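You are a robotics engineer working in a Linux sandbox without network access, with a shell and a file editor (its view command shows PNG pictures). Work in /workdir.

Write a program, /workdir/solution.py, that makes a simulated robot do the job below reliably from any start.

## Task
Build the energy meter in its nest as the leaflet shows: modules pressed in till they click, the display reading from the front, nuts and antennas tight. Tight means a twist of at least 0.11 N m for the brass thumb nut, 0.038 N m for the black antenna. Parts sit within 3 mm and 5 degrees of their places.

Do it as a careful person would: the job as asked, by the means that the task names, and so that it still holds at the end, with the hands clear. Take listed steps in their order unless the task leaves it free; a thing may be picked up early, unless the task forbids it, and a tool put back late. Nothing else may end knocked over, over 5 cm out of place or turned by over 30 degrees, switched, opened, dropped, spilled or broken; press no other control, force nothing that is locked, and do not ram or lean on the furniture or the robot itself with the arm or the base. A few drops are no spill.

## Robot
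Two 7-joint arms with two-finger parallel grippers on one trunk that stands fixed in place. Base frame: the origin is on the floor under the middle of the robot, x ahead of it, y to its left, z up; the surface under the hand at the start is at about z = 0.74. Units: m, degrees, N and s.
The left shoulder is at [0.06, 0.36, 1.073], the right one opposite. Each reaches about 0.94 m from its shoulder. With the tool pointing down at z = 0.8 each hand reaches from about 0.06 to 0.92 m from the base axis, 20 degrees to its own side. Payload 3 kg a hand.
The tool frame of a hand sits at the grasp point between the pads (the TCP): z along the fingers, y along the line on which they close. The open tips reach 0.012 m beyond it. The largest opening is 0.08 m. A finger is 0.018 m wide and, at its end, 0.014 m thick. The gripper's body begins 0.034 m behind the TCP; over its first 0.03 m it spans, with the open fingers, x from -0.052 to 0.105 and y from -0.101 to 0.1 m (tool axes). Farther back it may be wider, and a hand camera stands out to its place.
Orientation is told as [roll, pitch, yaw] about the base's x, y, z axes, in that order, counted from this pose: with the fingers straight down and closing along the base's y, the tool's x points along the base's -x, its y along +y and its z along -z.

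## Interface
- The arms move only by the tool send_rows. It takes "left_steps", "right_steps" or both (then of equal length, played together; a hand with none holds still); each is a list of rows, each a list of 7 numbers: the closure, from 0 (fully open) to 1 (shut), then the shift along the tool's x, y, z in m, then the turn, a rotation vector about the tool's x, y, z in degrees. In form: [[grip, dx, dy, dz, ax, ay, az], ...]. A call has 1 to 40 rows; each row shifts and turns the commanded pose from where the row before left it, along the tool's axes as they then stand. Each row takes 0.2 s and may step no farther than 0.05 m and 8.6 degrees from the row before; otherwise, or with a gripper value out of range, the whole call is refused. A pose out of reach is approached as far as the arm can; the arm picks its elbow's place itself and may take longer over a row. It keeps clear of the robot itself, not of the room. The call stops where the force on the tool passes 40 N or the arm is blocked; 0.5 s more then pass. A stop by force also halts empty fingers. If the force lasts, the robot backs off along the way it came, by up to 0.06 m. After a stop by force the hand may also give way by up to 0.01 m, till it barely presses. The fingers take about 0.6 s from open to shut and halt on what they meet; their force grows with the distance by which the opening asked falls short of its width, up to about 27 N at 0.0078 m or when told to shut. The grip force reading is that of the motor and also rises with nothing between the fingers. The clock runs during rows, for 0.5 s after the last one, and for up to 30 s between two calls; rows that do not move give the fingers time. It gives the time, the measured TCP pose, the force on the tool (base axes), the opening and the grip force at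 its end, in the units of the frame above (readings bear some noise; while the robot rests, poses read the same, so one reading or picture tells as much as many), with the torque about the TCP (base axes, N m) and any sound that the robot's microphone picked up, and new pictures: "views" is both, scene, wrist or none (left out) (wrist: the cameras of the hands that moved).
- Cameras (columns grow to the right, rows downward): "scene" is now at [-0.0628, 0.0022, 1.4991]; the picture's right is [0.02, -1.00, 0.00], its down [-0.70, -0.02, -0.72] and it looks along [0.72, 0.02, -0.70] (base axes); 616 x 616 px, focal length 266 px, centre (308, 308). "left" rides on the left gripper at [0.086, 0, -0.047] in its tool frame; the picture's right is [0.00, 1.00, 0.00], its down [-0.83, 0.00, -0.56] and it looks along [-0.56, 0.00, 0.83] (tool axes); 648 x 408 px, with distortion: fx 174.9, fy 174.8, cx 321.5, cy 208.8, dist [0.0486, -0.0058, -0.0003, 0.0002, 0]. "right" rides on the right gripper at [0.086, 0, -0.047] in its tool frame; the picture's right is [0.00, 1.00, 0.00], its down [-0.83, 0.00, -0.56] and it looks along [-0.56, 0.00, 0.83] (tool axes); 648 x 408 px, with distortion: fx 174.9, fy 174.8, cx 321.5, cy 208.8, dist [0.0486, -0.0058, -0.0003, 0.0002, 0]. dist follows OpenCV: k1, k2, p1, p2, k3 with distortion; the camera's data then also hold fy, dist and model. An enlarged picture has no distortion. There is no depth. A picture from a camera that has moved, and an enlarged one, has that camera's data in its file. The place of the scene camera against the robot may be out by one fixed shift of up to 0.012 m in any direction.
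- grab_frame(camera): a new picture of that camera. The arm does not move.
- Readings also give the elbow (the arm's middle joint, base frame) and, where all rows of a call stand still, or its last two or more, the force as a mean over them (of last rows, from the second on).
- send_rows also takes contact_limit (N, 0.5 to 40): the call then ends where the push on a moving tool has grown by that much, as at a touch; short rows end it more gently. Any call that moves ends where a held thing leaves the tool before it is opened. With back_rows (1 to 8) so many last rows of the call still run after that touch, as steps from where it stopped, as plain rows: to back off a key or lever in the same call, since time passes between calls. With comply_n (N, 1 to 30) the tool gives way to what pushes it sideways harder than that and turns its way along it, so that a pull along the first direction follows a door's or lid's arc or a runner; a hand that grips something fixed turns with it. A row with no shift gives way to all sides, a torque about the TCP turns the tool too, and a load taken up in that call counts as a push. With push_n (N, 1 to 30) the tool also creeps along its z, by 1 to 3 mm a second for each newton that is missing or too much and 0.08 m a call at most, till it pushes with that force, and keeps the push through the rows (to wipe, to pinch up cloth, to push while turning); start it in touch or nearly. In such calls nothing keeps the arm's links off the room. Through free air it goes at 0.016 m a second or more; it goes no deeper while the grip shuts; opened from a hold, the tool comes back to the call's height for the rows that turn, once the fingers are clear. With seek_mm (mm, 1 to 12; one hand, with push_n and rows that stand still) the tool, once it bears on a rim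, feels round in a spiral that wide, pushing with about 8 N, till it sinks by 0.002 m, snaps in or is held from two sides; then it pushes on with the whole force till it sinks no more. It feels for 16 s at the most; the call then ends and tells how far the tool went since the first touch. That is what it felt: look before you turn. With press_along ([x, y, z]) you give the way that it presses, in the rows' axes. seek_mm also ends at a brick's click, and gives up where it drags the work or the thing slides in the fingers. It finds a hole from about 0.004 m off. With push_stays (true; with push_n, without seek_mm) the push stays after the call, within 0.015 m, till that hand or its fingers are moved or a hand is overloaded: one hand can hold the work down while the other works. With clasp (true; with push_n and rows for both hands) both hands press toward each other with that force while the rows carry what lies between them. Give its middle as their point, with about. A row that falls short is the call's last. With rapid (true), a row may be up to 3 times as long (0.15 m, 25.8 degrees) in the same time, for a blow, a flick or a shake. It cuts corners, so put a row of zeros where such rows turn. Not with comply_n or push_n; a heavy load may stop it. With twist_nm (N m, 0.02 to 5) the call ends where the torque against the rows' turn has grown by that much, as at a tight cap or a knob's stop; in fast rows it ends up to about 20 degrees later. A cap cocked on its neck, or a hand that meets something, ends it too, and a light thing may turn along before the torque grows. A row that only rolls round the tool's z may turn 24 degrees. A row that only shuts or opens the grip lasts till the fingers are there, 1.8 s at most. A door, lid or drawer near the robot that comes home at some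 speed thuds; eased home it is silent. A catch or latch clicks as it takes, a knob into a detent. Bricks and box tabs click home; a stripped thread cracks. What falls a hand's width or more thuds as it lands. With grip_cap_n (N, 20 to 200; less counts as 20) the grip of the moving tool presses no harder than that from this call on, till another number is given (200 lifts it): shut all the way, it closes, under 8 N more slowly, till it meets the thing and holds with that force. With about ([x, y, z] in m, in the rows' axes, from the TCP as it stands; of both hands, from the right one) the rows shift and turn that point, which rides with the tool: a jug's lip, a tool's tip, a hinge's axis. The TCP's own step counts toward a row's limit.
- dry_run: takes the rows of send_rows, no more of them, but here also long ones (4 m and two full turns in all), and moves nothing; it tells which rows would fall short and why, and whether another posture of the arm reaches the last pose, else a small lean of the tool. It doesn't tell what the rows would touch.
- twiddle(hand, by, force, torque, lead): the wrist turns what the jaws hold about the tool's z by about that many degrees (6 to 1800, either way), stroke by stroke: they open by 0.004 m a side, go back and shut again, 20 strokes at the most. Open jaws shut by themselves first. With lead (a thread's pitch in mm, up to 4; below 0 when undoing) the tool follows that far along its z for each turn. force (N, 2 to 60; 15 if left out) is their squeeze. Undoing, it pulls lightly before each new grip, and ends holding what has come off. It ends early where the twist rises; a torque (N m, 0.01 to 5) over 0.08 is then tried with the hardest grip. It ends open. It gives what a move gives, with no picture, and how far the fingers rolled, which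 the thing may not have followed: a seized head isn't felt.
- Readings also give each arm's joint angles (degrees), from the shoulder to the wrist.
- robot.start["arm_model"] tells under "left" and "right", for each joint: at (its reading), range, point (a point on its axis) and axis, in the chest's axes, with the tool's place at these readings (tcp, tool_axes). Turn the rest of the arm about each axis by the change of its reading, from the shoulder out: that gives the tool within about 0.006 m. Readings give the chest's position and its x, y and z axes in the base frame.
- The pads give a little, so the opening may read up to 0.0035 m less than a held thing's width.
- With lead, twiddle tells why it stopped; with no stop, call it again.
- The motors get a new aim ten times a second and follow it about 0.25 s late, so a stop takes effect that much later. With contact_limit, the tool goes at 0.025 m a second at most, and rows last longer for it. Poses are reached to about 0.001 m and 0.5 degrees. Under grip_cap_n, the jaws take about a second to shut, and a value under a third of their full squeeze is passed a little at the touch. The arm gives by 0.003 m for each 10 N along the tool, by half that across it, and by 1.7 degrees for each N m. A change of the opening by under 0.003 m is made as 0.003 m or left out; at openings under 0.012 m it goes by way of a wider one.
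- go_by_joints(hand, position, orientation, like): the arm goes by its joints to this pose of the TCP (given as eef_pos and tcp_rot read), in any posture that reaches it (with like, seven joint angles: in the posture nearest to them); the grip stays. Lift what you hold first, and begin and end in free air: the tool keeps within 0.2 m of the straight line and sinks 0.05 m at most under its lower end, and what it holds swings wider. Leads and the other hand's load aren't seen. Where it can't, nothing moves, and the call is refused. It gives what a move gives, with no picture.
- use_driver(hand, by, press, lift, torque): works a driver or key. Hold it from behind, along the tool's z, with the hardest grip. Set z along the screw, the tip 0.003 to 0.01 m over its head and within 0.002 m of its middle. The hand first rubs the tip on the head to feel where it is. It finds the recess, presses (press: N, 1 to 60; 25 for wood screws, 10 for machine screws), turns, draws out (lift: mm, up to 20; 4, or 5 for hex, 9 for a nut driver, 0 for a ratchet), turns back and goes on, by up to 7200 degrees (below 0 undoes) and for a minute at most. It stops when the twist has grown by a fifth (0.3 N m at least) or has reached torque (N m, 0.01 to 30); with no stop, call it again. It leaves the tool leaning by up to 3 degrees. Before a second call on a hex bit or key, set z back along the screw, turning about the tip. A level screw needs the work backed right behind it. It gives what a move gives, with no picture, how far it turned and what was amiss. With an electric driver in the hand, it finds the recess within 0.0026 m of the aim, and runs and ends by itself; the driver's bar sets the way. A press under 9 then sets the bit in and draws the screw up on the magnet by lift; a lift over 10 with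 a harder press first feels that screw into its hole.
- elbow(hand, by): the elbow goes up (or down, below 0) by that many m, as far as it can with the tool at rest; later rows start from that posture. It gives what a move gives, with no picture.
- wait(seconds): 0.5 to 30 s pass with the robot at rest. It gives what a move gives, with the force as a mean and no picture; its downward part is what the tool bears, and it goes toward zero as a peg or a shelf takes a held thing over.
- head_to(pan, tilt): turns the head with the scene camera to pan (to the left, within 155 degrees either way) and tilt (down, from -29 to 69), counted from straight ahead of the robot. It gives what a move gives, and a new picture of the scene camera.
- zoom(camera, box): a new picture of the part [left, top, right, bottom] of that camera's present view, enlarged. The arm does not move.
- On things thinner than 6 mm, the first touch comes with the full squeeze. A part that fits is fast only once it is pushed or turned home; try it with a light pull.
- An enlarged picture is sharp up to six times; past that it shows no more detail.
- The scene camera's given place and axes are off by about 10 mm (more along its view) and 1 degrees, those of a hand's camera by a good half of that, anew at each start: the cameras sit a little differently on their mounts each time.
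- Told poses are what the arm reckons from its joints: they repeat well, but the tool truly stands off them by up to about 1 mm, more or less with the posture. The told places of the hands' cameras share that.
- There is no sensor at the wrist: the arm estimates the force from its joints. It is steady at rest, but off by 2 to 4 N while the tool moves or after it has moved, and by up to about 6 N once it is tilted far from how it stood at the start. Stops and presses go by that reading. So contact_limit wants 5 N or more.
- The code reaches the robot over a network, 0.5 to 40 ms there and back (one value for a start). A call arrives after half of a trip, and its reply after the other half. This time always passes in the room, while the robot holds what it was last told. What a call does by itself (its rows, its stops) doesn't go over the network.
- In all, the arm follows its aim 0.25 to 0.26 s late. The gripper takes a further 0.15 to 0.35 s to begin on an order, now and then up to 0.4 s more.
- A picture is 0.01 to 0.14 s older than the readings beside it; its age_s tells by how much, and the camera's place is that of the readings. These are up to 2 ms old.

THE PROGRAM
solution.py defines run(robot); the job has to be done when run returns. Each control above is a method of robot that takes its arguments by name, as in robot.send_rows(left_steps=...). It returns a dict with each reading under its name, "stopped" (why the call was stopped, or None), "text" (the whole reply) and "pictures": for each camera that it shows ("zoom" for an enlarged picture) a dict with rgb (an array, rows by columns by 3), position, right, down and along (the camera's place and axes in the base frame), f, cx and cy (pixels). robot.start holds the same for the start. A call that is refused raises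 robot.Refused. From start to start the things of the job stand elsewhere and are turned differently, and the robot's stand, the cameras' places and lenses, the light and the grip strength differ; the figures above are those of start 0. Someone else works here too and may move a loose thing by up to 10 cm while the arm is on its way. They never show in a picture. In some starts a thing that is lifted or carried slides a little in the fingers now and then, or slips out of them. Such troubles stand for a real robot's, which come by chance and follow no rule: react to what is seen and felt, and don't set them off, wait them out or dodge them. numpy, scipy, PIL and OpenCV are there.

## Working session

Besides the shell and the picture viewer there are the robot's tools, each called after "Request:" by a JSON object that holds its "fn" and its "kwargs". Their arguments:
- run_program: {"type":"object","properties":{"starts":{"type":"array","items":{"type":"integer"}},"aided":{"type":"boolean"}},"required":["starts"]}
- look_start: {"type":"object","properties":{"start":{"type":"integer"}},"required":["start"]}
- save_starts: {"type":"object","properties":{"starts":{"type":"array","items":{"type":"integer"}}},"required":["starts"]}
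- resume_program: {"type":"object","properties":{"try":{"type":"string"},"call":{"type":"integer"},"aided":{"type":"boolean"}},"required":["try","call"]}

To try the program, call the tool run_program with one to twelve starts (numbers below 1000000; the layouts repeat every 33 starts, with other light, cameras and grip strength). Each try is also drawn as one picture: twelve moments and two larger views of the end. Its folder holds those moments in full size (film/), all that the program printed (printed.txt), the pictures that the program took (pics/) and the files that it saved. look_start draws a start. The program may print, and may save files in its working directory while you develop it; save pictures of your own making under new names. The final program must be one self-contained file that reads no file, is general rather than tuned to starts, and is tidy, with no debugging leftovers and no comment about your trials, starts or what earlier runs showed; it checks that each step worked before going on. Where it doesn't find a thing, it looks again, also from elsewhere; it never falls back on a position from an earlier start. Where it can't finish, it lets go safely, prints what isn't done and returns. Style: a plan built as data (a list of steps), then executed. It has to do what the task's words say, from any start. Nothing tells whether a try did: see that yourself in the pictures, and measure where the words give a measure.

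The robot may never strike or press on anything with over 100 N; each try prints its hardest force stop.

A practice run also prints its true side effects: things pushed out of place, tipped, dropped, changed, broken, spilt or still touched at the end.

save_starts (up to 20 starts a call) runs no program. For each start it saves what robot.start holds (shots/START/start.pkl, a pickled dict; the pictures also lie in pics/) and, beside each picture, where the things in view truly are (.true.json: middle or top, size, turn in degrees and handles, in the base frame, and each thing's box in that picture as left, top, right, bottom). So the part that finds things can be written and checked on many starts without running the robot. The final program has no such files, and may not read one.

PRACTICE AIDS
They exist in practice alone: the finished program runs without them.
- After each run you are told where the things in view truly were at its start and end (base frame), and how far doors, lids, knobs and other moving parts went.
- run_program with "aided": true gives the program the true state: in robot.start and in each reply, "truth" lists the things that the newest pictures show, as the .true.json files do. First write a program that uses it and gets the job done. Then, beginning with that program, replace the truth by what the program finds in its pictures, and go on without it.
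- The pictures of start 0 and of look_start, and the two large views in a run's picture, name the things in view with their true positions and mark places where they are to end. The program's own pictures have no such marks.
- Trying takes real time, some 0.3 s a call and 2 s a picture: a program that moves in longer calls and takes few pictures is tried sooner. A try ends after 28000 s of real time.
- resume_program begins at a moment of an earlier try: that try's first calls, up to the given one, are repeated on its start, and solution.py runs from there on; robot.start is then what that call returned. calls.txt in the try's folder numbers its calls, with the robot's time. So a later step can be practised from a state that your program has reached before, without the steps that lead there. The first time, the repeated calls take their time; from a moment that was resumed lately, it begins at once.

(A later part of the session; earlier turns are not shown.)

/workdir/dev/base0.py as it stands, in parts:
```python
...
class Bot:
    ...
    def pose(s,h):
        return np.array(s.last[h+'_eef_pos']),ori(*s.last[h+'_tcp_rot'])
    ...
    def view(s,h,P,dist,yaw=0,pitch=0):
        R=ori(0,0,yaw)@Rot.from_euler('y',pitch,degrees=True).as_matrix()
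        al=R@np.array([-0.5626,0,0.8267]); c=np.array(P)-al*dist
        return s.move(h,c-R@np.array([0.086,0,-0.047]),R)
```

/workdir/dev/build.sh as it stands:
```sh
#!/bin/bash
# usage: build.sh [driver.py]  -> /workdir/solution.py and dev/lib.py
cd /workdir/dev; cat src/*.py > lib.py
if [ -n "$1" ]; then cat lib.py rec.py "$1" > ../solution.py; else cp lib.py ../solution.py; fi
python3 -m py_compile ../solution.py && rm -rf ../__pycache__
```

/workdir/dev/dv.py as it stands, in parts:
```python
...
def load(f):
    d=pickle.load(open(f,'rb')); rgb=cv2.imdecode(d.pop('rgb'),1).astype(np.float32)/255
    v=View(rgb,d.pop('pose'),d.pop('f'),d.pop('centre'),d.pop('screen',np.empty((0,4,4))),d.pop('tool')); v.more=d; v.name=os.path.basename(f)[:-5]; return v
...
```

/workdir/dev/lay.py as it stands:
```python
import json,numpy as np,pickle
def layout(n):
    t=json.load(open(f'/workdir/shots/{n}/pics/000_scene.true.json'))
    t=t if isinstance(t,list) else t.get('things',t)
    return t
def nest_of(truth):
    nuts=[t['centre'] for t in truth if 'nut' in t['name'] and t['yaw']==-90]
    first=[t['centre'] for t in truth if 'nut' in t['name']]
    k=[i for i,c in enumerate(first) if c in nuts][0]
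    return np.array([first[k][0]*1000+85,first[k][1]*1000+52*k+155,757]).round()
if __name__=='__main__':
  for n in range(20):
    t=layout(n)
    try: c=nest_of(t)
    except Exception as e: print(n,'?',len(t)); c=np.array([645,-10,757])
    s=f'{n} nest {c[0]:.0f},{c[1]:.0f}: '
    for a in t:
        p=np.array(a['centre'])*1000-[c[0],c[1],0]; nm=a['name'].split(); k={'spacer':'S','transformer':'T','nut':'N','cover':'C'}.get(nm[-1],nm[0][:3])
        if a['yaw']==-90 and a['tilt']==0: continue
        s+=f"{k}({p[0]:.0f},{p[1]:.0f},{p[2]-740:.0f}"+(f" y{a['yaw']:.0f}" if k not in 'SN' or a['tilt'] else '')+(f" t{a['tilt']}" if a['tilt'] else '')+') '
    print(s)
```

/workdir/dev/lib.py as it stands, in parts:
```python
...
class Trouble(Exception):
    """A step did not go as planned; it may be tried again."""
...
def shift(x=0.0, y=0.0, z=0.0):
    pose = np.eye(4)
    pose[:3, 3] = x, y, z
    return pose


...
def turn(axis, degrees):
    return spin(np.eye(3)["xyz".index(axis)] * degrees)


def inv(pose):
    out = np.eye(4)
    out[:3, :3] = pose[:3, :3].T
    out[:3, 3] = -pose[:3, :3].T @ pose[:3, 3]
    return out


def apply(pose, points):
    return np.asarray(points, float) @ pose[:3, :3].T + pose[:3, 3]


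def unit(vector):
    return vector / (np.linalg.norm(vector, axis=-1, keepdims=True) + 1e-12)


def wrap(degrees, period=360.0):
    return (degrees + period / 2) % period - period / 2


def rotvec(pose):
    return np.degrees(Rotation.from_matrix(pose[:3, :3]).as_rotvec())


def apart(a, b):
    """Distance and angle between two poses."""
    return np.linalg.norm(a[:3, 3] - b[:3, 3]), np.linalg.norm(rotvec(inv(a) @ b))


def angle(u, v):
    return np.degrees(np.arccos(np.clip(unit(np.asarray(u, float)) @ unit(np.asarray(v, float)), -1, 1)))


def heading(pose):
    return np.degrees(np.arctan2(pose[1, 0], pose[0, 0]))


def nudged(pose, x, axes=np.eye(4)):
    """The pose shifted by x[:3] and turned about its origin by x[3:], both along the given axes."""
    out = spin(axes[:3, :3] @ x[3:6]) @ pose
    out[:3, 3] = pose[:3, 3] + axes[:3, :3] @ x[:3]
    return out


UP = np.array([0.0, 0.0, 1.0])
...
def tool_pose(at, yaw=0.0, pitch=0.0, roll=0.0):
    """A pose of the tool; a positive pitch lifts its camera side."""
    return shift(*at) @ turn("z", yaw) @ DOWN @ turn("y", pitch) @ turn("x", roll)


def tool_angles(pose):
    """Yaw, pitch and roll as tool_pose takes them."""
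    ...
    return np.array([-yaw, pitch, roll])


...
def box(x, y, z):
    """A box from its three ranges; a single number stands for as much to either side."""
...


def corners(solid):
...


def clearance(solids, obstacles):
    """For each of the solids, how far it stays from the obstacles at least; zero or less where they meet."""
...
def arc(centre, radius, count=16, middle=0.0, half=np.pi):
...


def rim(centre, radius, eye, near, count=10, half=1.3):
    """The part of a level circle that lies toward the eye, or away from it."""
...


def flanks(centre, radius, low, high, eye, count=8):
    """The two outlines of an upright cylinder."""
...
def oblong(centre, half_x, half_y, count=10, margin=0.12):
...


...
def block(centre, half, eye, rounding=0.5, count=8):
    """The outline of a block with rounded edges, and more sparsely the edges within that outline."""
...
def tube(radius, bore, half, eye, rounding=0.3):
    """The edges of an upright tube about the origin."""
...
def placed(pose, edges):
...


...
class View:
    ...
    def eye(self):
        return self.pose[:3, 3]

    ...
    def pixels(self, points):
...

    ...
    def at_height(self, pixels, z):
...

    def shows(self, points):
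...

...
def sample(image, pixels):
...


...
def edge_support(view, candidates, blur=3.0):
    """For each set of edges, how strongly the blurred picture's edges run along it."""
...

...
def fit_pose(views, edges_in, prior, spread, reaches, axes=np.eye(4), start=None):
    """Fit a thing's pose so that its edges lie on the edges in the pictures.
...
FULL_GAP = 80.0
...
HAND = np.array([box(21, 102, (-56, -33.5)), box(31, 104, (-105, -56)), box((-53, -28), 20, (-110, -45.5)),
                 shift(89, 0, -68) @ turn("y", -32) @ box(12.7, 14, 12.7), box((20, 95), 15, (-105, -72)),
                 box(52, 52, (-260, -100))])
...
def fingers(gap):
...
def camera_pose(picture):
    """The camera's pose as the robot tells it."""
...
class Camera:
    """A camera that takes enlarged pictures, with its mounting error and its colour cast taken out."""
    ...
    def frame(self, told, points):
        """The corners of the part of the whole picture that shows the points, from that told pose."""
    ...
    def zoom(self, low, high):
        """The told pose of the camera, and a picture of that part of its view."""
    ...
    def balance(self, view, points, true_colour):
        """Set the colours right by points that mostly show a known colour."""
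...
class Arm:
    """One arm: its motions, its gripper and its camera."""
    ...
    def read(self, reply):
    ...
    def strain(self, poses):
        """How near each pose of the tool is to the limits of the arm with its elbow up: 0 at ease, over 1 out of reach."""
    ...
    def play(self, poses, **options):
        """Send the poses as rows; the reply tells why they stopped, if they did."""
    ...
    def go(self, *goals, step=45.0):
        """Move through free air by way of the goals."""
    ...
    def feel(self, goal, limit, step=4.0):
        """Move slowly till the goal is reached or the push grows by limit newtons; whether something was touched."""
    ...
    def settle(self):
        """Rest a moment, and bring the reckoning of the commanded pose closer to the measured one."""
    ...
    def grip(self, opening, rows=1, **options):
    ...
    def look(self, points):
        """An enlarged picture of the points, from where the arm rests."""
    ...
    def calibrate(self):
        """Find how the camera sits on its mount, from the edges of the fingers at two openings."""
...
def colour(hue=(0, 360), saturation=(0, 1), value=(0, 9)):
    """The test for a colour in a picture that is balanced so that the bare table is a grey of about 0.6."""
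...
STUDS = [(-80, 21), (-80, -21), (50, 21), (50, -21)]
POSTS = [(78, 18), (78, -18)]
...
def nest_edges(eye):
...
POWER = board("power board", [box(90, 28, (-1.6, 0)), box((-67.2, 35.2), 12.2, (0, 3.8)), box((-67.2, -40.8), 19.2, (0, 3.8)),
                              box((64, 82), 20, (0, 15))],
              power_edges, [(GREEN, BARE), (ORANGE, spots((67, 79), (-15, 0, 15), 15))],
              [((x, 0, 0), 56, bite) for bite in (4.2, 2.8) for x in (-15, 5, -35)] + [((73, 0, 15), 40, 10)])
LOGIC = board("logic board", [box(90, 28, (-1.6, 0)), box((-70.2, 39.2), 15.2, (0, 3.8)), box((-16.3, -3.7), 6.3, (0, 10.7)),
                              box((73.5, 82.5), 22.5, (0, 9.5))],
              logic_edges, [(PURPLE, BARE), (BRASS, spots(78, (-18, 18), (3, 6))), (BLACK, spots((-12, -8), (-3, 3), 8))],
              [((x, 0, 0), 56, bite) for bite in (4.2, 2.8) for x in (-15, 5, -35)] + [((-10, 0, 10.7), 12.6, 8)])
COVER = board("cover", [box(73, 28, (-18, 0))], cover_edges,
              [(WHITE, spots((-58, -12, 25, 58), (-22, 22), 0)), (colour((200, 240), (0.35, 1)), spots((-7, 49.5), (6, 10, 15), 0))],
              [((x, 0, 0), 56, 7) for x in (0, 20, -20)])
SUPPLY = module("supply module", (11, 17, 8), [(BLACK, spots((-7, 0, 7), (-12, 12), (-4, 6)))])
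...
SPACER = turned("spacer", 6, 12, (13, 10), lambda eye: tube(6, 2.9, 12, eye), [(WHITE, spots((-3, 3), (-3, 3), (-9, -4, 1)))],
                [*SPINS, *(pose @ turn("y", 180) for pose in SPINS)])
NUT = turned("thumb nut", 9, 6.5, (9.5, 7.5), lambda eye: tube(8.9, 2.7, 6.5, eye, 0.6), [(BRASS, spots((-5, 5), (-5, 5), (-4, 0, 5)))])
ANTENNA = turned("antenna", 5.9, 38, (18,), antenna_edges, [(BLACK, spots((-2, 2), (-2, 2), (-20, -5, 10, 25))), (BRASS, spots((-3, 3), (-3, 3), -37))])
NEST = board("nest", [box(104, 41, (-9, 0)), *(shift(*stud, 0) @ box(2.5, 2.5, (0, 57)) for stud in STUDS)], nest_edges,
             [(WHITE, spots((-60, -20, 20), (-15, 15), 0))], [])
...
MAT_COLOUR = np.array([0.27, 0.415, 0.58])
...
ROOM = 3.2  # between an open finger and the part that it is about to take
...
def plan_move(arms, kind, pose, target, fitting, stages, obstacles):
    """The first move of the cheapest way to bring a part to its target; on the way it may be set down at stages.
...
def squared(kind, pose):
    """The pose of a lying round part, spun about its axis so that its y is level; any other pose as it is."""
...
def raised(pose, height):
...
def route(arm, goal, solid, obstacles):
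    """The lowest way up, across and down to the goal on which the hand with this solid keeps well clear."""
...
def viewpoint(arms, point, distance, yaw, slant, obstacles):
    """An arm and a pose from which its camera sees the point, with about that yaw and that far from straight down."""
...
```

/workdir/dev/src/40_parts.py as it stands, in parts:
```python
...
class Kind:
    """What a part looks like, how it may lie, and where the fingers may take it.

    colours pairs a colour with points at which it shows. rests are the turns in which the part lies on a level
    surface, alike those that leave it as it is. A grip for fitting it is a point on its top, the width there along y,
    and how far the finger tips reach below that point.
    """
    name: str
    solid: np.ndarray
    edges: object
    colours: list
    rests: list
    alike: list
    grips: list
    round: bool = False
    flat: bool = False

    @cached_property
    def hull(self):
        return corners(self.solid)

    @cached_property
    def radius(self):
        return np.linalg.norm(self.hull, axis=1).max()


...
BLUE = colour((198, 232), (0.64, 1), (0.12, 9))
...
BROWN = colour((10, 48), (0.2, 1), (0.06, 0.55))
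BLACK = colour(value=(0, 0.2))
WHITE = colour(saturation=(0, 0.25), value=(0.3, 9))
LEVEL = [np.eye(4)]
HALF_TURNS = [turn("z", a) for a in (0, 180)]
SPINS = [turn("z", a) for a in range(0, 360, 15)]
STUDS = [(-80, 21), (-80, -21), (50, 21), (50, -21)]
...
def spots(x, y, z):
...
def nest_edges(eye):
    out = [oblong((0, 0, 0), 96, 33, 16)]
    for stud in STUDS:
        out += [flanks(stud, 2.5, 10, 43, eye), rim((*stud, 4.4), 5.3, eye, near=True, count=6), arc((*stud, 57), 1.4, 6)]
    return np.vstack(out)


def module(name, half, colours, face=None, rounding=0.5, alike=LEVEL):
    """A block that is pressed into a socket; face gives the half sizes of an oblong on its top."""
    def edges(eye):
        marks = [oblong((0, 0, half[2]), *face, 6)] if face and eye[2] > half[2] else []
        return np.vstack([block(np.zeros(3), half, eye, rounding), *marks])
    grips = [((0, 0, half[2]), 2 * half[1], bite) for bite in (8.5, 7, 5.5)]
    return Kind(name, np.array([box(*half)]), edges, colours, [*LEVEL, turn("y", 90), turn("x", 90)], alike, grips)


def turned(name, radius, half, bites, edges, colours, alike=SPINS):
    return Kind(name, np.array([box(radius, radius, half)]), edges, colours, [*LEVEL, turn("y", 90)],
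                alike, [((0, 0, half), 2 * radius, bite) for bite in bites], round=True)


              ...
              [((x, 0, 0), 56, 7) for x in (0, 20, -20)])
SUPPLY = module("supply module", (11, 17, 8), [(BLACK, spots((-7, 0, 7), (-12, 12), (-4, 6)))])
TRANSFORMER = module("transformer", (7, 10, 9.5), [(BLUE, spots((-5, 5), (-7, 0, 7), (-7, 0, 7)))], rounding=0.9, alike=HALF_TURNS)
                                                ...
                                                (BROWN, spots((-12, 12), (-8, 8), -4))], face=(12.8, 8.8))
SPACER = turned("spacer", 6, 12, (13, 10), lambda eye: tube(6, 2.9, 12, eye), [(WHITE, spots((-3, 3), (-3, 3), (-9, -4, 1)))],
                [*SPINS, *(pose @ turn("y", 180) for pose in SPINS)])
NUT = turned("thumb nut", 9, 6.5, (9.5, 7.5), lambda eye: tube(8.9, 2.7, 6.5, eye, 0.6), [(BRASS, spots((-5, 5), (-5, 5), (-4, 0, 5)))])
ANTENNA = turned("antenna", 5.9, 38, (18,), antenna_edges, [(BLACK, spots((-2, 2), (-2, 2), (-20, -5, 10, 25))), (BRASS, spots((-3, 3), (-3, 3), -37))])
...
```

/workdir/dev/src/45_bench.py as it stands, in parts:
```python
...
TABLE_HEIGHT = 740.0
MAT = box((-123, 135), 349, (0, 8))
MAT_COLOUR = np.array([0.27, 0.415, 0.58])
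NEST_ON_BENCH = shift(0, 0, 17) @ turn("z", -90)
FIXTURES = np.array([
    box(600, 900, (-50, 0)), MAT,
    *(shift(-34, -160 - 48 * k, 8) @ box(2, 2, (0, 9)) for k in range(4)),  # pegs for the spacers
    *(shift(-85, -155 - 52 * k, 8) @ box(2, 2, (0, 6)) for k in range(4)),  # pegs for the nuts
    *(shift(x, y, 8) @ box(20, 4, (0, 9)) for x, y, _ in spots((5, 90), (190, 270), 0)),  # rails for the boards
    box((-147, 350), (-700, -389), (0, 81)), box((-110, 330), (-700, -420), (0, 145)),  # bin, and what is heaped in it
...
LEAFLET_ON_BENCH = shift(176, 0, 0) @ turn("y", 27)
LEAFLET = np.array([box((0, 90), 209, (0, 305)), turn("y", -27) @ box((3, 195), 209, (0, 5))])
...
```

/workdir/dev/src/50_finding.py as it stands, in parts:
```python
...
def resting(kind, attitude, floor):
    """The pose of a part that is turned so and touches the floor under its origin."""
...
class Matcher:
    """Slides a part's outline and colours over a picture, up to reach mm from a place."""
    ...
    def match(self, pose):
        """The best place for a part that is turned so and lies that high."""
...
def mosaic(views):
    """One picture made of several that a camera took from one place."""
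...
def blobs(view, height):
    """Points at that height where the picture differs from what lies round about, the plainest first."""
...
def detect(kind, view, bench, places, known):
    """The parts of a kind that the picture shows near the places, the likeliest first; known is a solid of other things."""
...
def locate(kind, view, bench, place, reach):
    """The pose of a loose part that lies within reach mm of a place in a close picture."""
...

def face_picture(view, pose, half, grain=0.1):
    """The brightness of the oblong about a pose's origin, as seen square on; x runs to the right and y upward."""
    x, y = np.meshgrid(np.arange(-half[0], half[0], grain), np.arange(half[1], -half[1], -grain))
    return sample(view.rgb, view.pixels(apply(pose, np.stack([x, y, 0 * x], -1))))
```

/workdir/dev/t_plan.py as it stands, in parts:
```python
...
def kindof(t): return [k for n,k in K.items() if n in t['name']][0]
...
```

View /tmp/m.png

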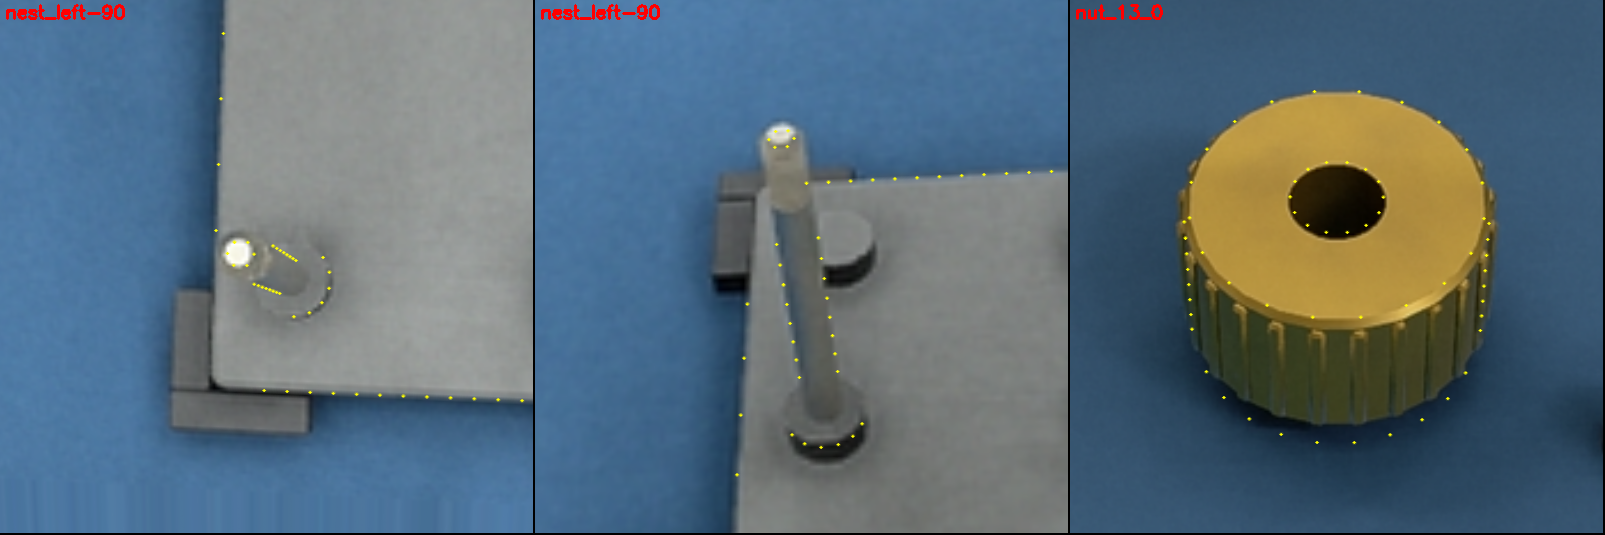

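```bash
cd /workdir/dev; python3 - <<'E'
import re
p='src/40_parts.py'; s=open(p).read()
s=s.replace('''    surface, alike those that leave it as it is. A grip for fitting it is a point on its top, the width there along y,
    and how far the finger tips reach below that point.
    """''','''    surface, alike those that leave it as it is, guises those that only the mark on its top tells apart. A grip for
    fitting it is a point on its top, the width there along y, and how far the finger tips reach below that point.
    """''')
s=s.replace('''    round: bool = False
    flat: bool = False
''','''    round: bool = False
    flat: bool = False
    mark: np.ndarray = None
    guises: list = field(default_factory=lambda: LEVEL)
''')
a=s.index('def module('); b=s.index('def turned(')
s=s[:a]+'''def nut_edges(eye):
    return np.vstack([flanks((0, 0), 9.3, -4, 4.5, eye), arc((0, 0, 6.5), 8.6, 20), arc((0, 0, 6.5), 2.8, 14),
                      rim((0, 0, -4.5), 9, eye, near=True)])


def stencil(half, lines=(), frame=None):
    """The mark on a face of these half sizes: lines of text, each with its x and y range, or an embossed oblong."""
    ink = np.zeros(np.rint(2 * np.array(half[::-1]) / MARK_GRAIN).astype(int), np.float32)

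    def pixel(x, y):
        return round((half[0] + x) / MARK_GRAIN), round((half[1] - y) / MARK_GRAIN)

    for text, x, y in lines:
        sheet = cv2.putText(np.zeros((90, 500), np.uint8), text, (9, 60), cv2.FONT_HERSHEY_SIMPLEX, 2, 1, 7)
        left, top, width, height = cv2.boundingRect(sheet)
        (a, b), (c, d) = pixel(x[0], y[1]), pixel(x[1], y[0])
        ink[b:d, a:c] = cv2.resize(sheet[top:top + height, left:left + width].astype(np.float32), (c - a, d - b))
    if frame:
        cv2.rectangle(ink, pixel(-frame[0], frame[1]), pixel(frame[0], -frame[1]), 1, 2)
    return cv2.GaussianBlur(ink, (0, 0), 2)


def module(name, half, colours, mark, face=None, rounding=0.5, alike=LEVEL, guises=FOUR_WAYS):
    """A block that is pressed into a socket; face gives the half sizes of an oblong on its top."""
    def edges(eye):
        lines = [oblong((0, 0, half[2]), *face, 6)] if face and eye[2] > half[2] else []
        return np.vstack([block(np.zeros(3), half, eye, rounding), *lines])
    grips = [((0, 0, half[2]), 2 * half[1], bite) for bite in (8.5, 7, 5.5)]
    return Kind(name, np.array([box(*half)]), edges, colours, [*LEVEL, turn("y", 90), turn("x", 90)], alike, grips,
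                mark=mark, guises=guises)


'''+s[b:]
s=s.replace('''SPINS = [''','''FOUR_WAYS = [*HALF_TURNS, turn("x", 180), turn("y", 180)]
MARK_GRAIN = 0.125
SPINS = [''',1)
a=s.index('SUPPLY = module'); b=s.index('SPACER = turned')
s=s[:a]+'''SUPPLY = module("supply module", (11, 17, 8), [(BLACK, spots((-7, 0, 7), (-12, 12), (-4, 6)))],
                stencil((8.5, 5.5), [("Haldruk", (-7.4, 7.4), (0.1, 3.1)), ("5 V 3 W", (-7.4, 7.4), (-3.7, -0.8))]))
TRANSFORMER = module("transformer", (7, 10, 9.5), [(BLUE, spots((-5, 5), (-7, 0, 7), (-7, 0, 7)))], stencil((5.3, 8.3), frame=(4.5, 7.5)),
                     rounding=0.9, alike=HALF_TURNS, guises=[turn("x", a) for a in (0, 180, 90, 270)])
DISPLAY = module("display", (20, 13, 6.5), [(WHITE, spots((-18, 0, 18), (-11, 11), (-4, 6)))],
                 stencil((15.5, 8.6), [("00000.0", (-14.4, 14.4), (-0.2, 5.6)), ("kWh", (3.7, 14.4), (-7.9, -4))]), face=(17, 9.9))
RADIO = module("radio module", (15, 11, 6.2), [(lambda hsv: BROWN(hsv) | WHITE(hsv), spots((-11, 0, 11), (-7, 7), (-4, 4))),
                                                (BROWN, spots((-12, 12), (-8, 8), -4))],
               stencil((9.5, 5), [("Ionbury", (-7.7, 7.7), (-0.1, 3.8)), ("RM-24", (-6.3, 6.3), (-3.9, -1))]), face=(12.5, 8.5))
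'''+s[b:]
s=s.replace('lambda eye: tube(8.9, 2.7, 6.5, eye, 0.6)','nut_edges')
s=s.replace('''out += [flanks(stud, 2.5, 10, 43, eye),''','''out += [flanks(stud, 2.5, 10, 43, eye), flanks(stud, 2.5, 48, 55, eye, 3),''')
open(p,'w').write(s)

p='src/50_finding.py'; s=open(p).read()
a=s.index('def face_picture')
s=s[:a]+'''def mark_match(kind, view, pose):
    """How well the picture shows the mark on the top of a part that lies so, and how squarely it looks at that top."""
    top = pose @ shift(0, 0, kind.hull[:, 2].max())
    height, width = np.array(kind.mark.shape) + 12
    x, y = np.meshgrid(np.arange(width) - width / 2, height / 2 - np.arange(height))
    points = apply(top, np.stack([x, y, 0 * x], -1) * MARK_GRAIN)
    facing = unit(view.eye - top[:3, 3]) @ top[:3, 2] * view.shows(points[::8, ::8].reshape(-1, 3)).mean() ** 2
    face = cv2.GaussianBlur(sample(view.tones, view.pixels(points)).mean(2), (0, 0), 1)
    ink = cv2.GaussianBlur(np.abs(face - ndimage.median_filter(face, footprint=np.indices((33, 33)).sum(0) % 5 == 0)), (0, 0), 2)
    return cv2.matchTemplate(ink, kind.mark, cv2.TM_CCOEFF_NORMED).max(), facing


'''
open(p,'w').write(s)
E
./build.sh; cat > t_mark.py <<'E'
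from t_plan import *
ims=[]
for st in (0,8):
    R=f'../runs/008_start{st}/'; N=pickle.load(open(R+'nest.pkl','rb')); B=shift(N[0],N[1],740); gain={}
    for h in ('left','right'):
        v=load(R+f'nest_{h}0.view'); P=apply(B,spots(np.arange(-110,120,5),np.arange(-150,150,5),8)); gain[h]=np.float32(MAT_COLOUR/np.median(sample(v.rgb,v.pixels(P[v.shows(P)])),0))
    for fn in sorted(glob.glob(R+'*.view')):
        v=load(fn); t=v.more.get('truth')
        if not t or kindof(t).mark is None: continue
        v.rgb*=gain[v.more['hand']]; v.screen=v.tool@fingers(80); k=kindof(t)
        f=locate(k,v,B,np.array(t['centre'])*1000+[3,-3,0],15); t0=time.time()
        print(v.name,[np.round(mark_match(k,v,f.pose@g),2).tolist() for g in k.guises],time.time()-t0)
E
./p t_mark.py
```

```text
transformer_8_0 [[0.18, -0.53], [0.05, 0.43], [0.09, -0.37], [0.17, 0.26]] 0.15460991859436035
display_11_0 [[-0.14, 0.77], [0.86, 0.77], [0.3, -0.8], [0.16, -0.8]] 0.42267513275146484
radio_12_0 [[0.51, 0.77], [0.87, 0.77], [0.02, -0.8], [0.15, -0.8]] 0.15749192237854004
supply_7_0 [[0.4, 0.85], [0.8, 0.85], [-0.1, -0.88], [-0.1, -0.88]] 0.16585135459899902
transformer_10_0 [[0.1, 0.76], [-0.02, -0.81], [0.03, -0.54], [0.18, 0.45]] 0.14770030975341797
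transformer_8_0 [[0.01, -0.66], [0.44, 0.58], [0.12, -0.03], [0.14, -0.09]] 0.14580678939819336
transformer_8_2 [[0.04, 0.57], [0.12, -0.65], [0.13, -0.09], [0.15, -0.04]] 0.14552998542785645
transformer_8_3 [[-0.04, -0.09], [0.21, -0.04], [0.07, -0.65], [0.1, 0.58]] 0.14732694625854492
```

```bash
cd /workdir/dev; cat > src/70_workplace.py <<'E'
# ---------------------------------------------------------------- keeping track of the workplace

STOCK = {POWER: 1, LOGIC: 1, COVER: 1, TRANSFORMER: 3, NUT: 4, ANTENNA: 2, SUPPLY: 1, DISPLAY: 1, RADIO: 1, SPACER: 4}


class Lost(Trouble):
    """A part is not where it was last seen."""


class Part:
    """A part's pose; belief holds, for each of its guises, the evidence that this is how it truly lies."""

    def __init__(self, kind, pose):
        self.kind, self.frame = kind, pose
        self.belief = np.zeros(len(kind.guises))

    @property
    def pose(self):
        return self.frame @ self.kind.guises[self.belief.argmax()]

    @pose.setter
    def pose(self, pose):
        self.frame = pose @ inv(self.kind.guises[self.belief.argmax()])

    @property
    def solid(self):
        return self.pose @ self.kind.solid

    @property
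    def sure(self):
        return len(self.belief) == 1 or np.diff(np.sort(self.belief))[-1] > 0.45

    def found_at(self, pose):
        """Take a new pose; what is known of the mark is kept if the part has not moved."""
        nearest = min((pose @ guise @ alike for guise in self.kind.guises for alike in self.kind.alike),
                      key=lambda variant: apart(variant, self.pose)[1])
        distance, turned = apart(nearest, self.pose)
        if self.belief.any() and distance < 8 and turned < 20:
            self.pose = nearest
        else:
            self.frame, self.belief = pose, 0 * self.belief

    def read_mark(self, view):
        for i, guise in enumerate(self.kind.guises if self.kind.mark is not None else ()):
            score, facing = mark_match(self.kind, view, self.frame @ guise)
            level = 0.28 if self.kind is TRANSFORMER else 0.62
            self.belief[i] += max(facing - 0.3, 0) * np.clip((score - level) / 0.08, -1, 2.5)


class Workplace:
    """Knows where the bench and the parts are, and moves the arms among them."""

    def __init__(self, robot):
        self.arms = [Arm(robot, "left"), Arm(robot, "right")]
        self.head = Camera(robot, "scene")
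        self.loose, self.fitted, self.dismissed = [], [], []
        self.held = self.move = None
        self.bench, self.leaflet = None, LEAFLET_ON_BENCH

    @property
    def nest(self):
        return self.bench @ NEST_ON_BENCH

    def obstacles(self, but=None):
        parts = [part.solid for part in self.loose + self.fitted if part is not but and part is not self.held]
        return np.concatenate([self.bench @ FIXTURES, self.bench @ self.leaflet @ LEAFLET, self.nest @ NEST.solid, *parts])

    def travel(self, arm, goal):
        """Bring an arm's tool to the goal; the other arm makes room first."""
        for other in self.arms:
            if other is not arm:
                self.drive(other, other.park)
        self.drive(arm, goal)

    def drive(self, arm, goal):
        distance, turned = apart(arm.aim, goal)
        if distance > 4 or turned > 2:
            load = [inv(self.move.grasp) @ self.held.kind.solid] if self.held and arm is self.move.arm else []
            arm.go(*route(arm, goal, np.concatenate([HAND, fingers(arm.gap), *load]), self.obstacles()))
        elif distance > 0.05 or turned > 0.05:
            arm.go(goal)

    def park(self):
        for arm in self.arms:
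            self.drive(arm, arm.park)

    def picture(self, arm, points, but=None):
        """A picture of the points from an arm's camera, with all that may hide them."""
        view = arm.look(points)
        view.screen = np.concatenate([view.screen, self.obstacles(but)[2:]])
        return view

    def visit(self, arms, point, distance, yaw, slant, but=None):
        """Bring a camera to where it sees the point; the arm that carries it."""
        arm, pose = viewpoint(arms, point, distance, yaw, slant, self.obstacles(but))
        self.travel(arm, pose)
        arm.settle()
        return arm

    def take_bearings(self):
        """Calibrate the cameras, and find the mat, the nest and the leaflet."""
        for arm in self.arms:
            arm.go(tool_pose((520, arm.side * 200, 1000), 0, 30))
            arm.calibrate()
            arm.go(arm.park)
        seen = self.find_mat()
        self.bench = shift(*seen[:2, 3], TABLE_HEIGHT) @ turn("z", heading(seen))
        nests = [self.find_nest(arm) for arm in self.arms]
        self.bench = nudged(nests[0], np.r_[(nests[1] - nests[0])[:3, 3] / 2, 0, 0, 0]) @ inv(NEST_ON_BENCH)
        told = camera_pose(self.head.lens)
        self.head.error = inv(told) @ self.bench @ inv(seen) @ told

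    def find_mat(self):
        """The pose of the bench as the head's camera sees it."""
        _, whole = self.head.zoom(np.zeros(2), self.head.size)
        hsv = cv2.cvtColor(whole.rgb * np.float32(0.6 / np.median(whole.rgb, axis=(0, 1))), cv2.COLOR_RGB2HSV)
        labels, _ = ndimage.label(colour((195, 235), (0.3, 0.75))(hsv))
        rows, columns = np.nonzero(labels == np.bincount(labels.ravel())[1:].argmax() + 1)
        centre, sides, yaw = cv2.minAreaRect(np.float32(whole.at_height(np.c_[columns, rows], TABLE_HEIGHT + 8)[:, :2]))
        bench = shift(*centre, TABLE_HEIGHT) @ turn("z", wrap(yaw + 90 * (sides[0] > sides[1]), 180)) @ shift(-MAT[0, 3], 0, 0)
        _, view = self.head.zoom(*self.head.frame(camera_pose(self.head.lens), corners(bench @ box(190, 400, 0))))
        fit = fit_pose([view], seen_edges(bench_edges), bench, [30, 30, 15, 1, 1, 2], (20, 12, 8, 5, 3, 2, 2))
        if fit.share < 0.5:
            raise Trouble("the mat is not to be seen")
        self.head.balance(view, apply(fit.pose, ON_MAT), MAT_COLOUR)
        return fit.pose

    def find_nest(self, arm):
        self.visit([arm], self.nest[:3, 3], 330, -90 * arm.side, 20)
        view = arm.look(corners(self.nest @ box(125, 65, (0, 60))))
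        arm.camera.balance(view, apply(self.bench, ON_MAT), MAT_COLOUR)
        shifts = spots(np.arange(-24, 25, 2), np.arange(-24, 25, 2), 0)
        edges = placed(self.nest, nest_edges(apply(inv(self.nest), view.eye)))
        start = shift(*shifts[edge_support(view, edges + np.c_[shifts, 0 * shifts][:, None]).argmax()]) @ self.nest
        fit = fit_pose([view], seen_edges(nest_edges), start, [5, 5, 3, 0.02, 0.02, 2], (5, 3, 2, 1.2, 0.8, 0.8))
        if fit.share < 0.55:
            raise Trouble("the nest is not to be seen")
        return fit.pose

    def survey(self):
        """Find all loose parts with the head's camera."""
        self.park()
        told = camera_pose(self.head.lens)
        tiles = [self.bench @ shift(x, y, 0) @ box(185, 165, 0) for x, y, _ in spots((-210, 140), (-290, 0, 290), 0)]
        view = mosaic([self.head.zoom(*self.head.frame(told, corners(tile)))[1] for tile in tiles])
        self.leaflet = shift(0, leaflet_offset(view, self.bench), 0) @ LEAFLET_ON_BENCH
        self.loose = []
        places = blobs(view, self.bench[2, 3] + 16)
        for kind, count in STOCK.items():
            missing = count - sum(part.kind is kind for part in self.fitted)
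            fits = detect(kind, view, self.bench, places, self.obstacles()[2:]) if missing else []
            fits.sort(key=lambda fit: -fit.share * 0.5 ** sum(
                other is kind and np.linalg.norm(place - fit.pose[:3, 3]) < 15 for other, place in self.dismissed))
            self.loose += [Part(kind, fit.pose) for fit in fits[:missing]]

    def inspect(self, part):
        """Find a loose part's pose, and the side with its mark, from close by; the pictures that it took."""
        kind, place = part.kind, part.pose[:3, 3]
        ease = {arm: arm.strain(tool_pose(place)[None])[0] - 0.001 * arm.side * place[1] for arm in self.arms}
        arms = sorted(self.arms, key=lambda arm: ease[arm] - 0.4 * (apart(arm.aim, arm.park)[0] > 20))
        distance = 130 + kind.radius
        arm = self.visit(arms, place, distance, 0, 45 if kind is ANTENNA else 22, part)
        views = [self.picture(arm, corners(shift(*place) @ box(*3 * [0.8 * kind.radius + 14])), part)]
        fit = locate(kind, views[0], self.bench, place, 14)
        if fit.share < 0.1:
            self.dismissed.append((kind, place))
            raise Lost(f"the {kind.name} is not where it was seen")
        part.found_at(fit.pose)
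        part.read_mark(views[0])
        untried = list(range(len(kind.guises)))
        while untried and not part.sure:
            i = max(untried, key=lambda i: part.belief[i])
            untried.remove(i)
            top = (part.frame @ kind.guises[i])[:3, 2]
            if abs(top[2]) < 0.7:
                arm = self.visit([arm], part.pose[:3, 3], distance, np.degrees(np.arctan2(-top[1], -top[0])), 52, part)
                self.look_again(arm, part, views)
        return views

    def look_again(self, arm, part, views):
        """Add a picture of a part to the earlier ones, and improve its pose by all of them."""
        kind = part.kind
        view = self.picture(arm, corners(part.pose @ box(*(np.abs(kind.hull).max(0) + 7))), part)
        seen = Matcher(kind, view, part.pose[:3, 3], 4).match(part.pose)
        if seen.share < 0.2:
            raise Lost(f"the {kind.name} has been moved")
        views.append(view)
        part.pose = refine(kind, views, part.pose).pose
        part.read_mark(view)


E
cat > src/80_job.py <<'E'
# ---------------------------------------------------------------- the job

@dataclass
class Step:
    """What is done with a part: its place in the nest's frame, how far above that it first meets the meter, its torque."""
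    action: str
    kind: Kind
    at: tuple = None
    entry: float = 0.0
    torque: float = 0.0


PLAN = [
    *2 * [Step("set_aside", ANTENNA)],
    Step("lay", POWER, (0, 0, 6), 52.6),
    Step("press", SUPPLY, (-54, 0, 14), 3.8),
    *(Step("press", TRANSFORMER, (x, 0, 15.5), 3.8) for x in (-22, 2, 26)),
    *(Step("lay", SPACER, (*stud, 18), 51) for stud in STUDS),
    Step("lay", LOGIC, (0, 0, 31.6), 27),
    Step("press", DISPLAY, (-48, 0, 38.1), 3.8),
    Step("press", RADIO, (22, 0, 37.8), 3.8),
    Step("lay", COVER, (-15, 0, 49.6), 25.4),
    *(Step("screw", NUT, (*stud, 56.1), 7.4, 0.11) for stud in STUDS),
    *(Step("screw", ANTENNA, (*post, 72.6), 6.5, 0.038) for post in POSTS),
]
HOVER = 40.0
TRIES = 5


class Job(Workplace):
    """Carries out the steps of the plan."""

    def stages(self, part, rows=(-200, -265)):
        """Free places at the front of the table, the nearest first."""
        places = apply(self.bench, spots(rows, np.arange(-240, 301, 60), 0))
        room = box(part.kind.radius + 35, part.kind.radius + 35, (2, 40))
        free = places[clearance(np.array([[shift(*place) @ room] for place in places]), self.obstacles(part)) > 0]
        return sorted(free, key=lambda place: np.linalg.norm(place - part.pose[:3, 3]))

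    def fetch(self, part, target, fitting):
        """Take a part so that it can be put at the target, if need be by setting it down and taking it anew."""
        for _ in range(7):
            views = self.inspect(part)
            move = plan_move(self.arms, part.kind, part.pose, target, fitting, self.stages(part)[:4], self.obstacles(part))
            self.take(part, move, views)
            if move.last:
                return
            self.set_down(move.goal)
        raise Trouble(f"the {part.kind.name} does not come to lie right")

    def take(self, part, move, views):
        arm, variant = move.arm, inv(part.pose) @ move.start
        arm.opening = min(move.width + 2 * ROOM, FULL_GAP)
        self.travel(arm, raised(move.start @ move.grasp, HOVER))
        arm.settle()
        guise = part.belief.argmax()
        self.look_again(arm, part, views)
        if part.belief.argmax() != guise:
            raise Trouble(f"the {part.kind.name} lies the other way round")
        move.start = squared(part.kind, part.pose) @ inv(squared(part.kind, move.start @ inv(variant))) @ move.start
        tool = move.start @ move.grasp
        arm.go(raised(tool, HOVER - 3))
        if arm.feel(tool, 9):
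            raise Trouble(f"the fingers met something on the way to the {part.kind.name}")
        arm.settle()
        move.grasp = inv(move.start) @ arm.pose
        arm.grip(0, rows=3)
        self.held, self.move = part, move
        if not self.holds():
            raise Lost(f"the fingers missed the {part.kind.name}")
        arm.go(raised(arm.aim, 25), step=10)

    def holds(self):
        return -4.5 < self.move.arm.gap - self.move.width < 2

    def release(self):
        arm, part = self.move.arm, self.held
        part.pose = arm.pose @ inv(self.move.grasp)
        self.held = None
        arm.grip(min(self.move.width + 2 * ROOM, FULL_GAP), rows=3)
        arm.go(raised(arm.aim, 25), step=10)

    def set_down(self, goal):
        arm = self.move.arm
        self.travel(arm, raised(goal @ self.move.grasp, 20))
        arm.settle()
        self.check_hold()
        arm.feel(raised(goal @ self.move.grasp, -0.8), 6, step=2)
        self.release()

    def check_hold(self):
        """Find how the held part sits in the fingers; the picture that shows it."""
        arm, kind = self.move.arm, self.held.kind
        pose = arm.pose @ inv(self.move.grasp)
        view = self.picture(arm, corners(pose @ box(*(np.abs(kind.hull).max(0) + 6))))
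        fit = fit_pose([view], seen_edges(kind.edges), view.tool @ inv(self.move.grasp), [0.7, 0.3, 0.7, 0.3, 2, 0.3],
                       (2.5, 1.5, 1, 0.6, 0.4), axes=view.tool)
        if not self.holds():
            raise Lost(f"the {kind.name} has slipped from the fingers")
        self.move.grasp = inv(fit.pose) @ view.tool
        return view

    def present(self, step):
        """Fetch a part and hold it just above its place; the pose of the tool at which it is home."""
        base = Part(NEST, self.nest)
        if step.action == "press" or step.kind is ANTENNA:
            base = [part for part in self.fitted if part.kind in (POWER, LOGIC)][-1]
        target = base.pose @ shift(0, 0, -(inv(self.nest) @ base.pose)[2, 3]) @ shift(*step.at)
        self.fetch(self.choose(step.kind), target, True)
        arm, place, pose = self.move.arm, inv(base.pose) @ self.move.goal, base.pose
        for _ in range(2):
            self.travel(arm, raised(pose @ place @ self.move.grasp, step.entry + 5))
            arm.settle()
            views = [self.check_hold(), self.picture(arm, corners(pose @ box(97, 34, (0, 57 * (base.kind is NEST)))))]
            for view in views:
                view.screen = np.concatenate([view.screen, view.tool @ inv(self.move.grasp) @ step.kind.solid])
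            pose = fit_pose(views, seen_edges(base.kind.edges), base.pose, [1.5, 1.5, 1, 0.2, 0.2, 0.5], (2.5, 1.5, 1, 0.6, 0.4)).pose
            if apart(arm.pose, raised(pose @ place @ self.move.grasp, step.entry + 5))[0] < 2.5:
                break
        home = pose @ place @ self.move.grasp
        arm.go(raised(home, step.entry + 4))
        arm.settle()
        return home

    def choose(self, kind):
        """The loose part of a kind that stands most in the way."""
        parts = [part for part in self.loose if part.kind is kind]
        if not parts:
            raise Lost(f"no {kind.name} is to be seen")
        return min(parts, key=lambda part: np.linalg.norm(part.pose[:3, 3] - self.nest[:3, 3]))

    def finish(self):
        part = self.held
        self.release()
        self.loose.remove(part)
        self.fitted.append(part)

    def set_aside(self, step):
        """Stand an antenna well away from everything else, for behind the nest it blocks the hands."""
        part = self.choose(step.kind)
        others = np.array([other.pose[:3, 3] for other in self.loose if other is not part] + [apply(self.bench, (-200, -180, 0))])
        places = [place for place in self.stages(part, (-260, -320))
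                  if min(arm.strain(tool_pose(place + 70 * UP)[None])[0] for arm in self.arms) < 0.3]
        place = max(places, key=lambda place: np.linalg.norm(others - place, axis=1).min())
        self.fetch(part, resting(step.kind, np.eye(4), place), False)
        self.set_down(self.move.goal)

    def lay(self, step):
        home = self.present(step)
        arm = self.move.arm
        arm.feel(raised(home, step.entry - 4), 10, step=1.5)
        arm.feel(raised(home, -1), 10)
        arm.settle()
        if arm.pose[2, 3] - home[2, 3] > 2:
            raise Trouble(f"the {step.kind.name} does not go down")
        self.finish()

    def press(self, step):
        home = self.present(step)
        arm = self.move.arm
        arm.feel(raised(home, 0), 7, step=1)
        arm.settle()
        arm.play([arm.aim] * 15, push_n=25)
        arm.settle()
        self.finish()

    def screw(self, step):
        home = self.present(step)
        arm = self.move.arm
        arm.feel(raised(home, 0), 5, step=1)
        arm.settle()
        for _ in range(3):
            arm.read(arm.robot.twiddle(hand=arm.name, by=1080, force=15, torque=1.3 * step.torque, lead=0.8))
        arm.aim = arm.pose.copy()
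        self.finish()


E
python3 - <<'E'
p='/workdir/dev/src/45_bench.py'; s=open(p).read()
s=s.replace('NEST_ON_BENCH =','ON_MAT = spots(np.arange(-110, 121, 10), np.arange(-330, 331, 10), 8)\nNEST_ON_BENCH =',1)
open(p,'w').write(s)
p='/workdir/dev/src/50_finding.py'; s=open(p).read()
s=s.replace('def mark_match','''def refine(kind, views, pose):
    """The pose of a loose part from several pictures; one that lies nearly level is taken to lie level."""
    edges = seen_edges(kind.edges)
    fit = fit_pose(views, edges, pose, [4, 4, 2, 4, 4, 5], (2.5, 1.5, 1, 0.7, 0.5))
    axis = fit.pose[:3, np.abs(fit.pose[2, :3]).argmax()]
    lean = np.degrees(np.cross(axis * np.sign(axis[2]), UP))
    if kind.round and abs(fit.pose[2, 2]) < 0.7:
        lean = np.degrees(fit.pose[2, 2] * np.cross(UP, fit.pose[:3, 2]))
    if np.linalg.norm(lean) > (0.7 if kind.flat else 3.5):
        return fit
    return fit_pose(views, edges, nudged(fit.pose, np.r_[0, 0, 0, lean]), [4, 4, 2, 0.05, 0.05, 5], (0.8, 0.5))


def leaflet_offset(view, bench):
    """How far to the left the leaflet stands, from its white margins."""
    offsets = np.arange(-90, 91, 2.0)

    def brightness(y):
        points = apply(bench @ LEAFLET_ON_BENCH, spots(0, offsets + y, np.arange(10, 150, 10)))
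        return np.median(sample(view.tones, view.pixels(points)).mean(1).reshape(len(offsets), -1), axis=1)

    return offsets[np.argmax(sum(brightness(204 * side) - brightness(212 * side) for side in (-1, 1)))]


def mark_match''')
open(p,'w').write(s)
E
cat > rec.py <<'E'


# ---- dev recorder
import pickle as _pk, sys as _sys, time as _time, traceback as _tb, os as _os, functools as _ft
np.set_printoptions(precision=2,suppress=True,linewidth=200)
_log=open('log.txt','w',buffering=1); _t0=_time.time(); _R=[None]
def L(*a): print('%4d %4.0fs'%(_R[0].n if _R[0] else 0,_time.time()-_t0),*a,file=_log)
def D(T): return f'{T[:3,3].round(1)} y{heading(T):.1f} t{angle(T[:3,2],UP):.1f}'
def DT(T): return f'{T[:3,3].round(1)} {tool_angles(T).round(1)}'
class Rec:
    def __init__(s,robot):
        s._r=robot; s.start=robot.start; s.Refused=robot.Refused; s.n=0; s.f=open('calls.pkl','wb'); s.k=0; _R[0]=s
        _pk.dump(('start',{},s._slim(robot.start)),s.f)
    def _slim(s,r):
        r=dict(r); r['pictures']={k:{a:b for a,b in p.items() if a!='rgb'} for k,p in (r.get('pictures') or {}).items()}; return r
    def __getattr__(s,name):
        def call(**kw):
            s.n+=1
            r=getattr(s._r,name)(**kw); _pk.dump((name,kw,s._slim(r)),s.f); s.f.flush()
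            h=kw.get('hand') or ('left' if 'left_steps' in kw else 'right' if 'right_steps' in kw else None)
            odd=[l for l in r['text'].split('\n') if l and not l.startswith(('clock','left_','right_','chest','head pan','truth'))]
            opts={k:v for k,v in kw.items() if not k.endswith('_steps')}
            if name!='zoom' and h and (odd or opts or r['stopped']):
                L('   .',name,opts,np.array(r[h+'_eef_pos'])*1000,'F',r[h+'_contact_force'],'gap %.1f'%(r[h+'_finger_gap']*1000),'|'.join(odd)[:400])
            elif name=='wait' and odd: L('   . wait','|'.join(odd)[:300])
            return r
        return call
def keep(name,view,**more):
    d={k:v for k,v in vars(view).items() if k in ('pose','f','centre','screen','tool')}
    d['rgb']=cv2.imencode('.jpg',np.clip(view.rgb*200,0,255).round().astype(np.uint8),[1,97,cv2.IMWRITE_JPEG_SAMPLING_FACTOR,0x111111])[1]; d['white']=200; d.update(more); _pk.dump(d,open(name+'.view','wb'))
def _nm(v):
    if not hasattr(v,'name'): v.name='v%04d'%_R[0].n; _R[0].k+=1; v.name+='' if not _os.path.exists(v.name+'.view') else '_%d'%_R[0].k; keep(v.name,v)
    return v.name
_fits=open('fits.pkl','wb')
def _rec(tag,kind,views,pose,**more):
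    _pk.dump(dict(tag=tag,kind=kind,views=[_nm(v) for v in views],pose=pose,n=_R[0].n,screens=[v.screen.astype('f4') for v in views],**more),_fits); _fits.flush()
def _wrap(owner,name,after):
    f=owner[name] if isinstance(owner,dict) else getattr(owner,name)
    @_ft.wraps(f)
    def g(*a,**k):
        t=_time.time(); r=f(*a,**k); after(r,_time.time()-t,*a,**k); return r
    if isinstance(owner,dict): owner[name]=g
    else: setattr(owner,name,g)
_G=globals(); _KINDS={k:v for k,v in _G.items() if isinstance(v,Kind)}
_se=seen_edges
def seen_edges(edges):
    f=_se(edges); f.kind=([n for n,k in _KINDS.items() if k.edges is edges]+['BENCH'])[0]; return f
def _kn(kind): return [n for n,k in _KINDS.items() if k is kind][0]
def _fp(r,t,views,edges_in,prior,*a,**k):
    who=_sys._getframe(2).f_code.co_name
    if who in ('locate','refine'): return
    kind=getattr(edges_in,'kind',None); ax=k.get('axes',np.eye(4))
    L('  fit',who,kind,'%.2f'%r.share,D(r.pose),'moved',(r.pose-prior)[:3,3]@ax[:3,:3],rotvec(r.pose@inv(prior))@ax[:3,:3]); _rec(who,kind,views,r.pose,prior=prior,share=r.share)
_wrap(_G,'fit_pose',_fp)
_wrap(_G,'locate',lambda r,t,kind,view,bench,place,reach: (L('  locate',kind.name,'%.2f'%r.share,D(r.pose),'off',r.pose[:3,3]-place),_rec('locate',_kn(kind),[view],r.pose,place=place,bench=bench,share=r.share)))
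_wrap(_G,'refine',lambda r,t,kind,views,pose: (L('  refine',kind.name,'%.2f'%r.share,D(r.pose),'moved',(r.pose-pose)[:3,3],'match %.2f'%Matcher(kind,views[-1],pose[:3,3],4).match(pose).share),_rec('refine',_kn(kind),views,r.pose,prior=pose,share=r.share)))
_wrap(_G,'detect',lambda r,t,kind,view,bench,*a: (L('  detect',kind.name,'%.0fs'%t,' '.join('%.2f'%f.share for f in r[:STOCK[kind]+2])),[_rec('detect',_kn(kind),[view],f.pose,bench=bench,share=f.share) for f in r[:STOCK[kind]]]))
_wrap(_G,'plan_move',lambda m,t,*a: L('  plan %.0fs'%t,m.arm.name,DT(m.start@m.grasp),'>',DT(m.goal@m.grasp),'w',m.width,'last',m.last,'cost %.1f'%m.cost))
_wrap(Part,'read_mark',lambda r,t,p,view: p.kind.mark is not None and L('  mark',[np.round(mark_match(p.kind,view,p.frame@g),2).tolist() for g in p.kind.guises],p.belief))
class _P(_pk.Pickler):
    def persistent_id(s,o): return _kn(o) if isinstance(o,Kind) else 'robot' if isinstance(o,Rec) else None
class _U(_pk.Unpickler):
    def persistent_load(s,i): return _R[0] if i=='robot' else _KINDS[i]
    def find_class(s,m,n): return _G[n] if n in ('Job','Arm','Camera','Part','Move') else super().find_class(m,n)
def _plain(o):
    if isinstance(o,(Job,Arm,Camera,Part,Move)): return o
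def snap(job,tag):
    import types
    mod=_sys.modules.setdefault(__name__,types.ModuleType(__name__))
    for n in ('Job','Arm','Camera','Part','Move'): setattr(mod,n,_G[n])
    for c in [job.head]+[a.camera for a in job.arms]: c.lens={k:v for k,v in c.lens.items() if k!='rgb'}
    for a in job.arms: a.reply=_R[0]._slim(a.reply)
    with open(f'state_{tag}.pkl','wb') as f: _P(f).dump((_R[0].n,job))
    L('SNAP',tag,'call',_R[0].n)
def unsnap(path):
    n,job=_U(open(path,'rb')).load(); _R[0].n=n; return job
E
cat > d_first.py <<'E'
def run(robot):
    robot=Rec(robot); job=Job(robot)
    try:
        job.take_bearings(); job.survey(); L('leaflet',job.leaflet[1,3],'bench',D(job.bench))
        for i,step in enumerate(PLAN[:4]):
            snap(job,i); L('STEP',i,step.action,step.kind.name)
            getattr(job,step.action)(step)
        snap(job,4); job.park()
    except Exception: L(_tb.format_exc())
E
sed -i "s/astype(np.float32)\/255$/astype(np.float32)\/d.pop('white',255)/" dv.py; ./build.sh d_first.py; grep -n "def load" -A2 dv.py
```

```text
7:def load(f):
8-    d=pickle.load(open(f,'rb')); rgb=cv2.imdecode(d.pop('rgb'),1).astype(np.float32)/d.pop('white',255)
9-    v=View(rgb,d.pop('pose'),d.pop('f'),d.pop('centre'),d.pop('screen',np.empty((0,4,4))),d.pop('tool')); v.more=d; v.name=os.path.basename(f)[:-5]; return v
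```

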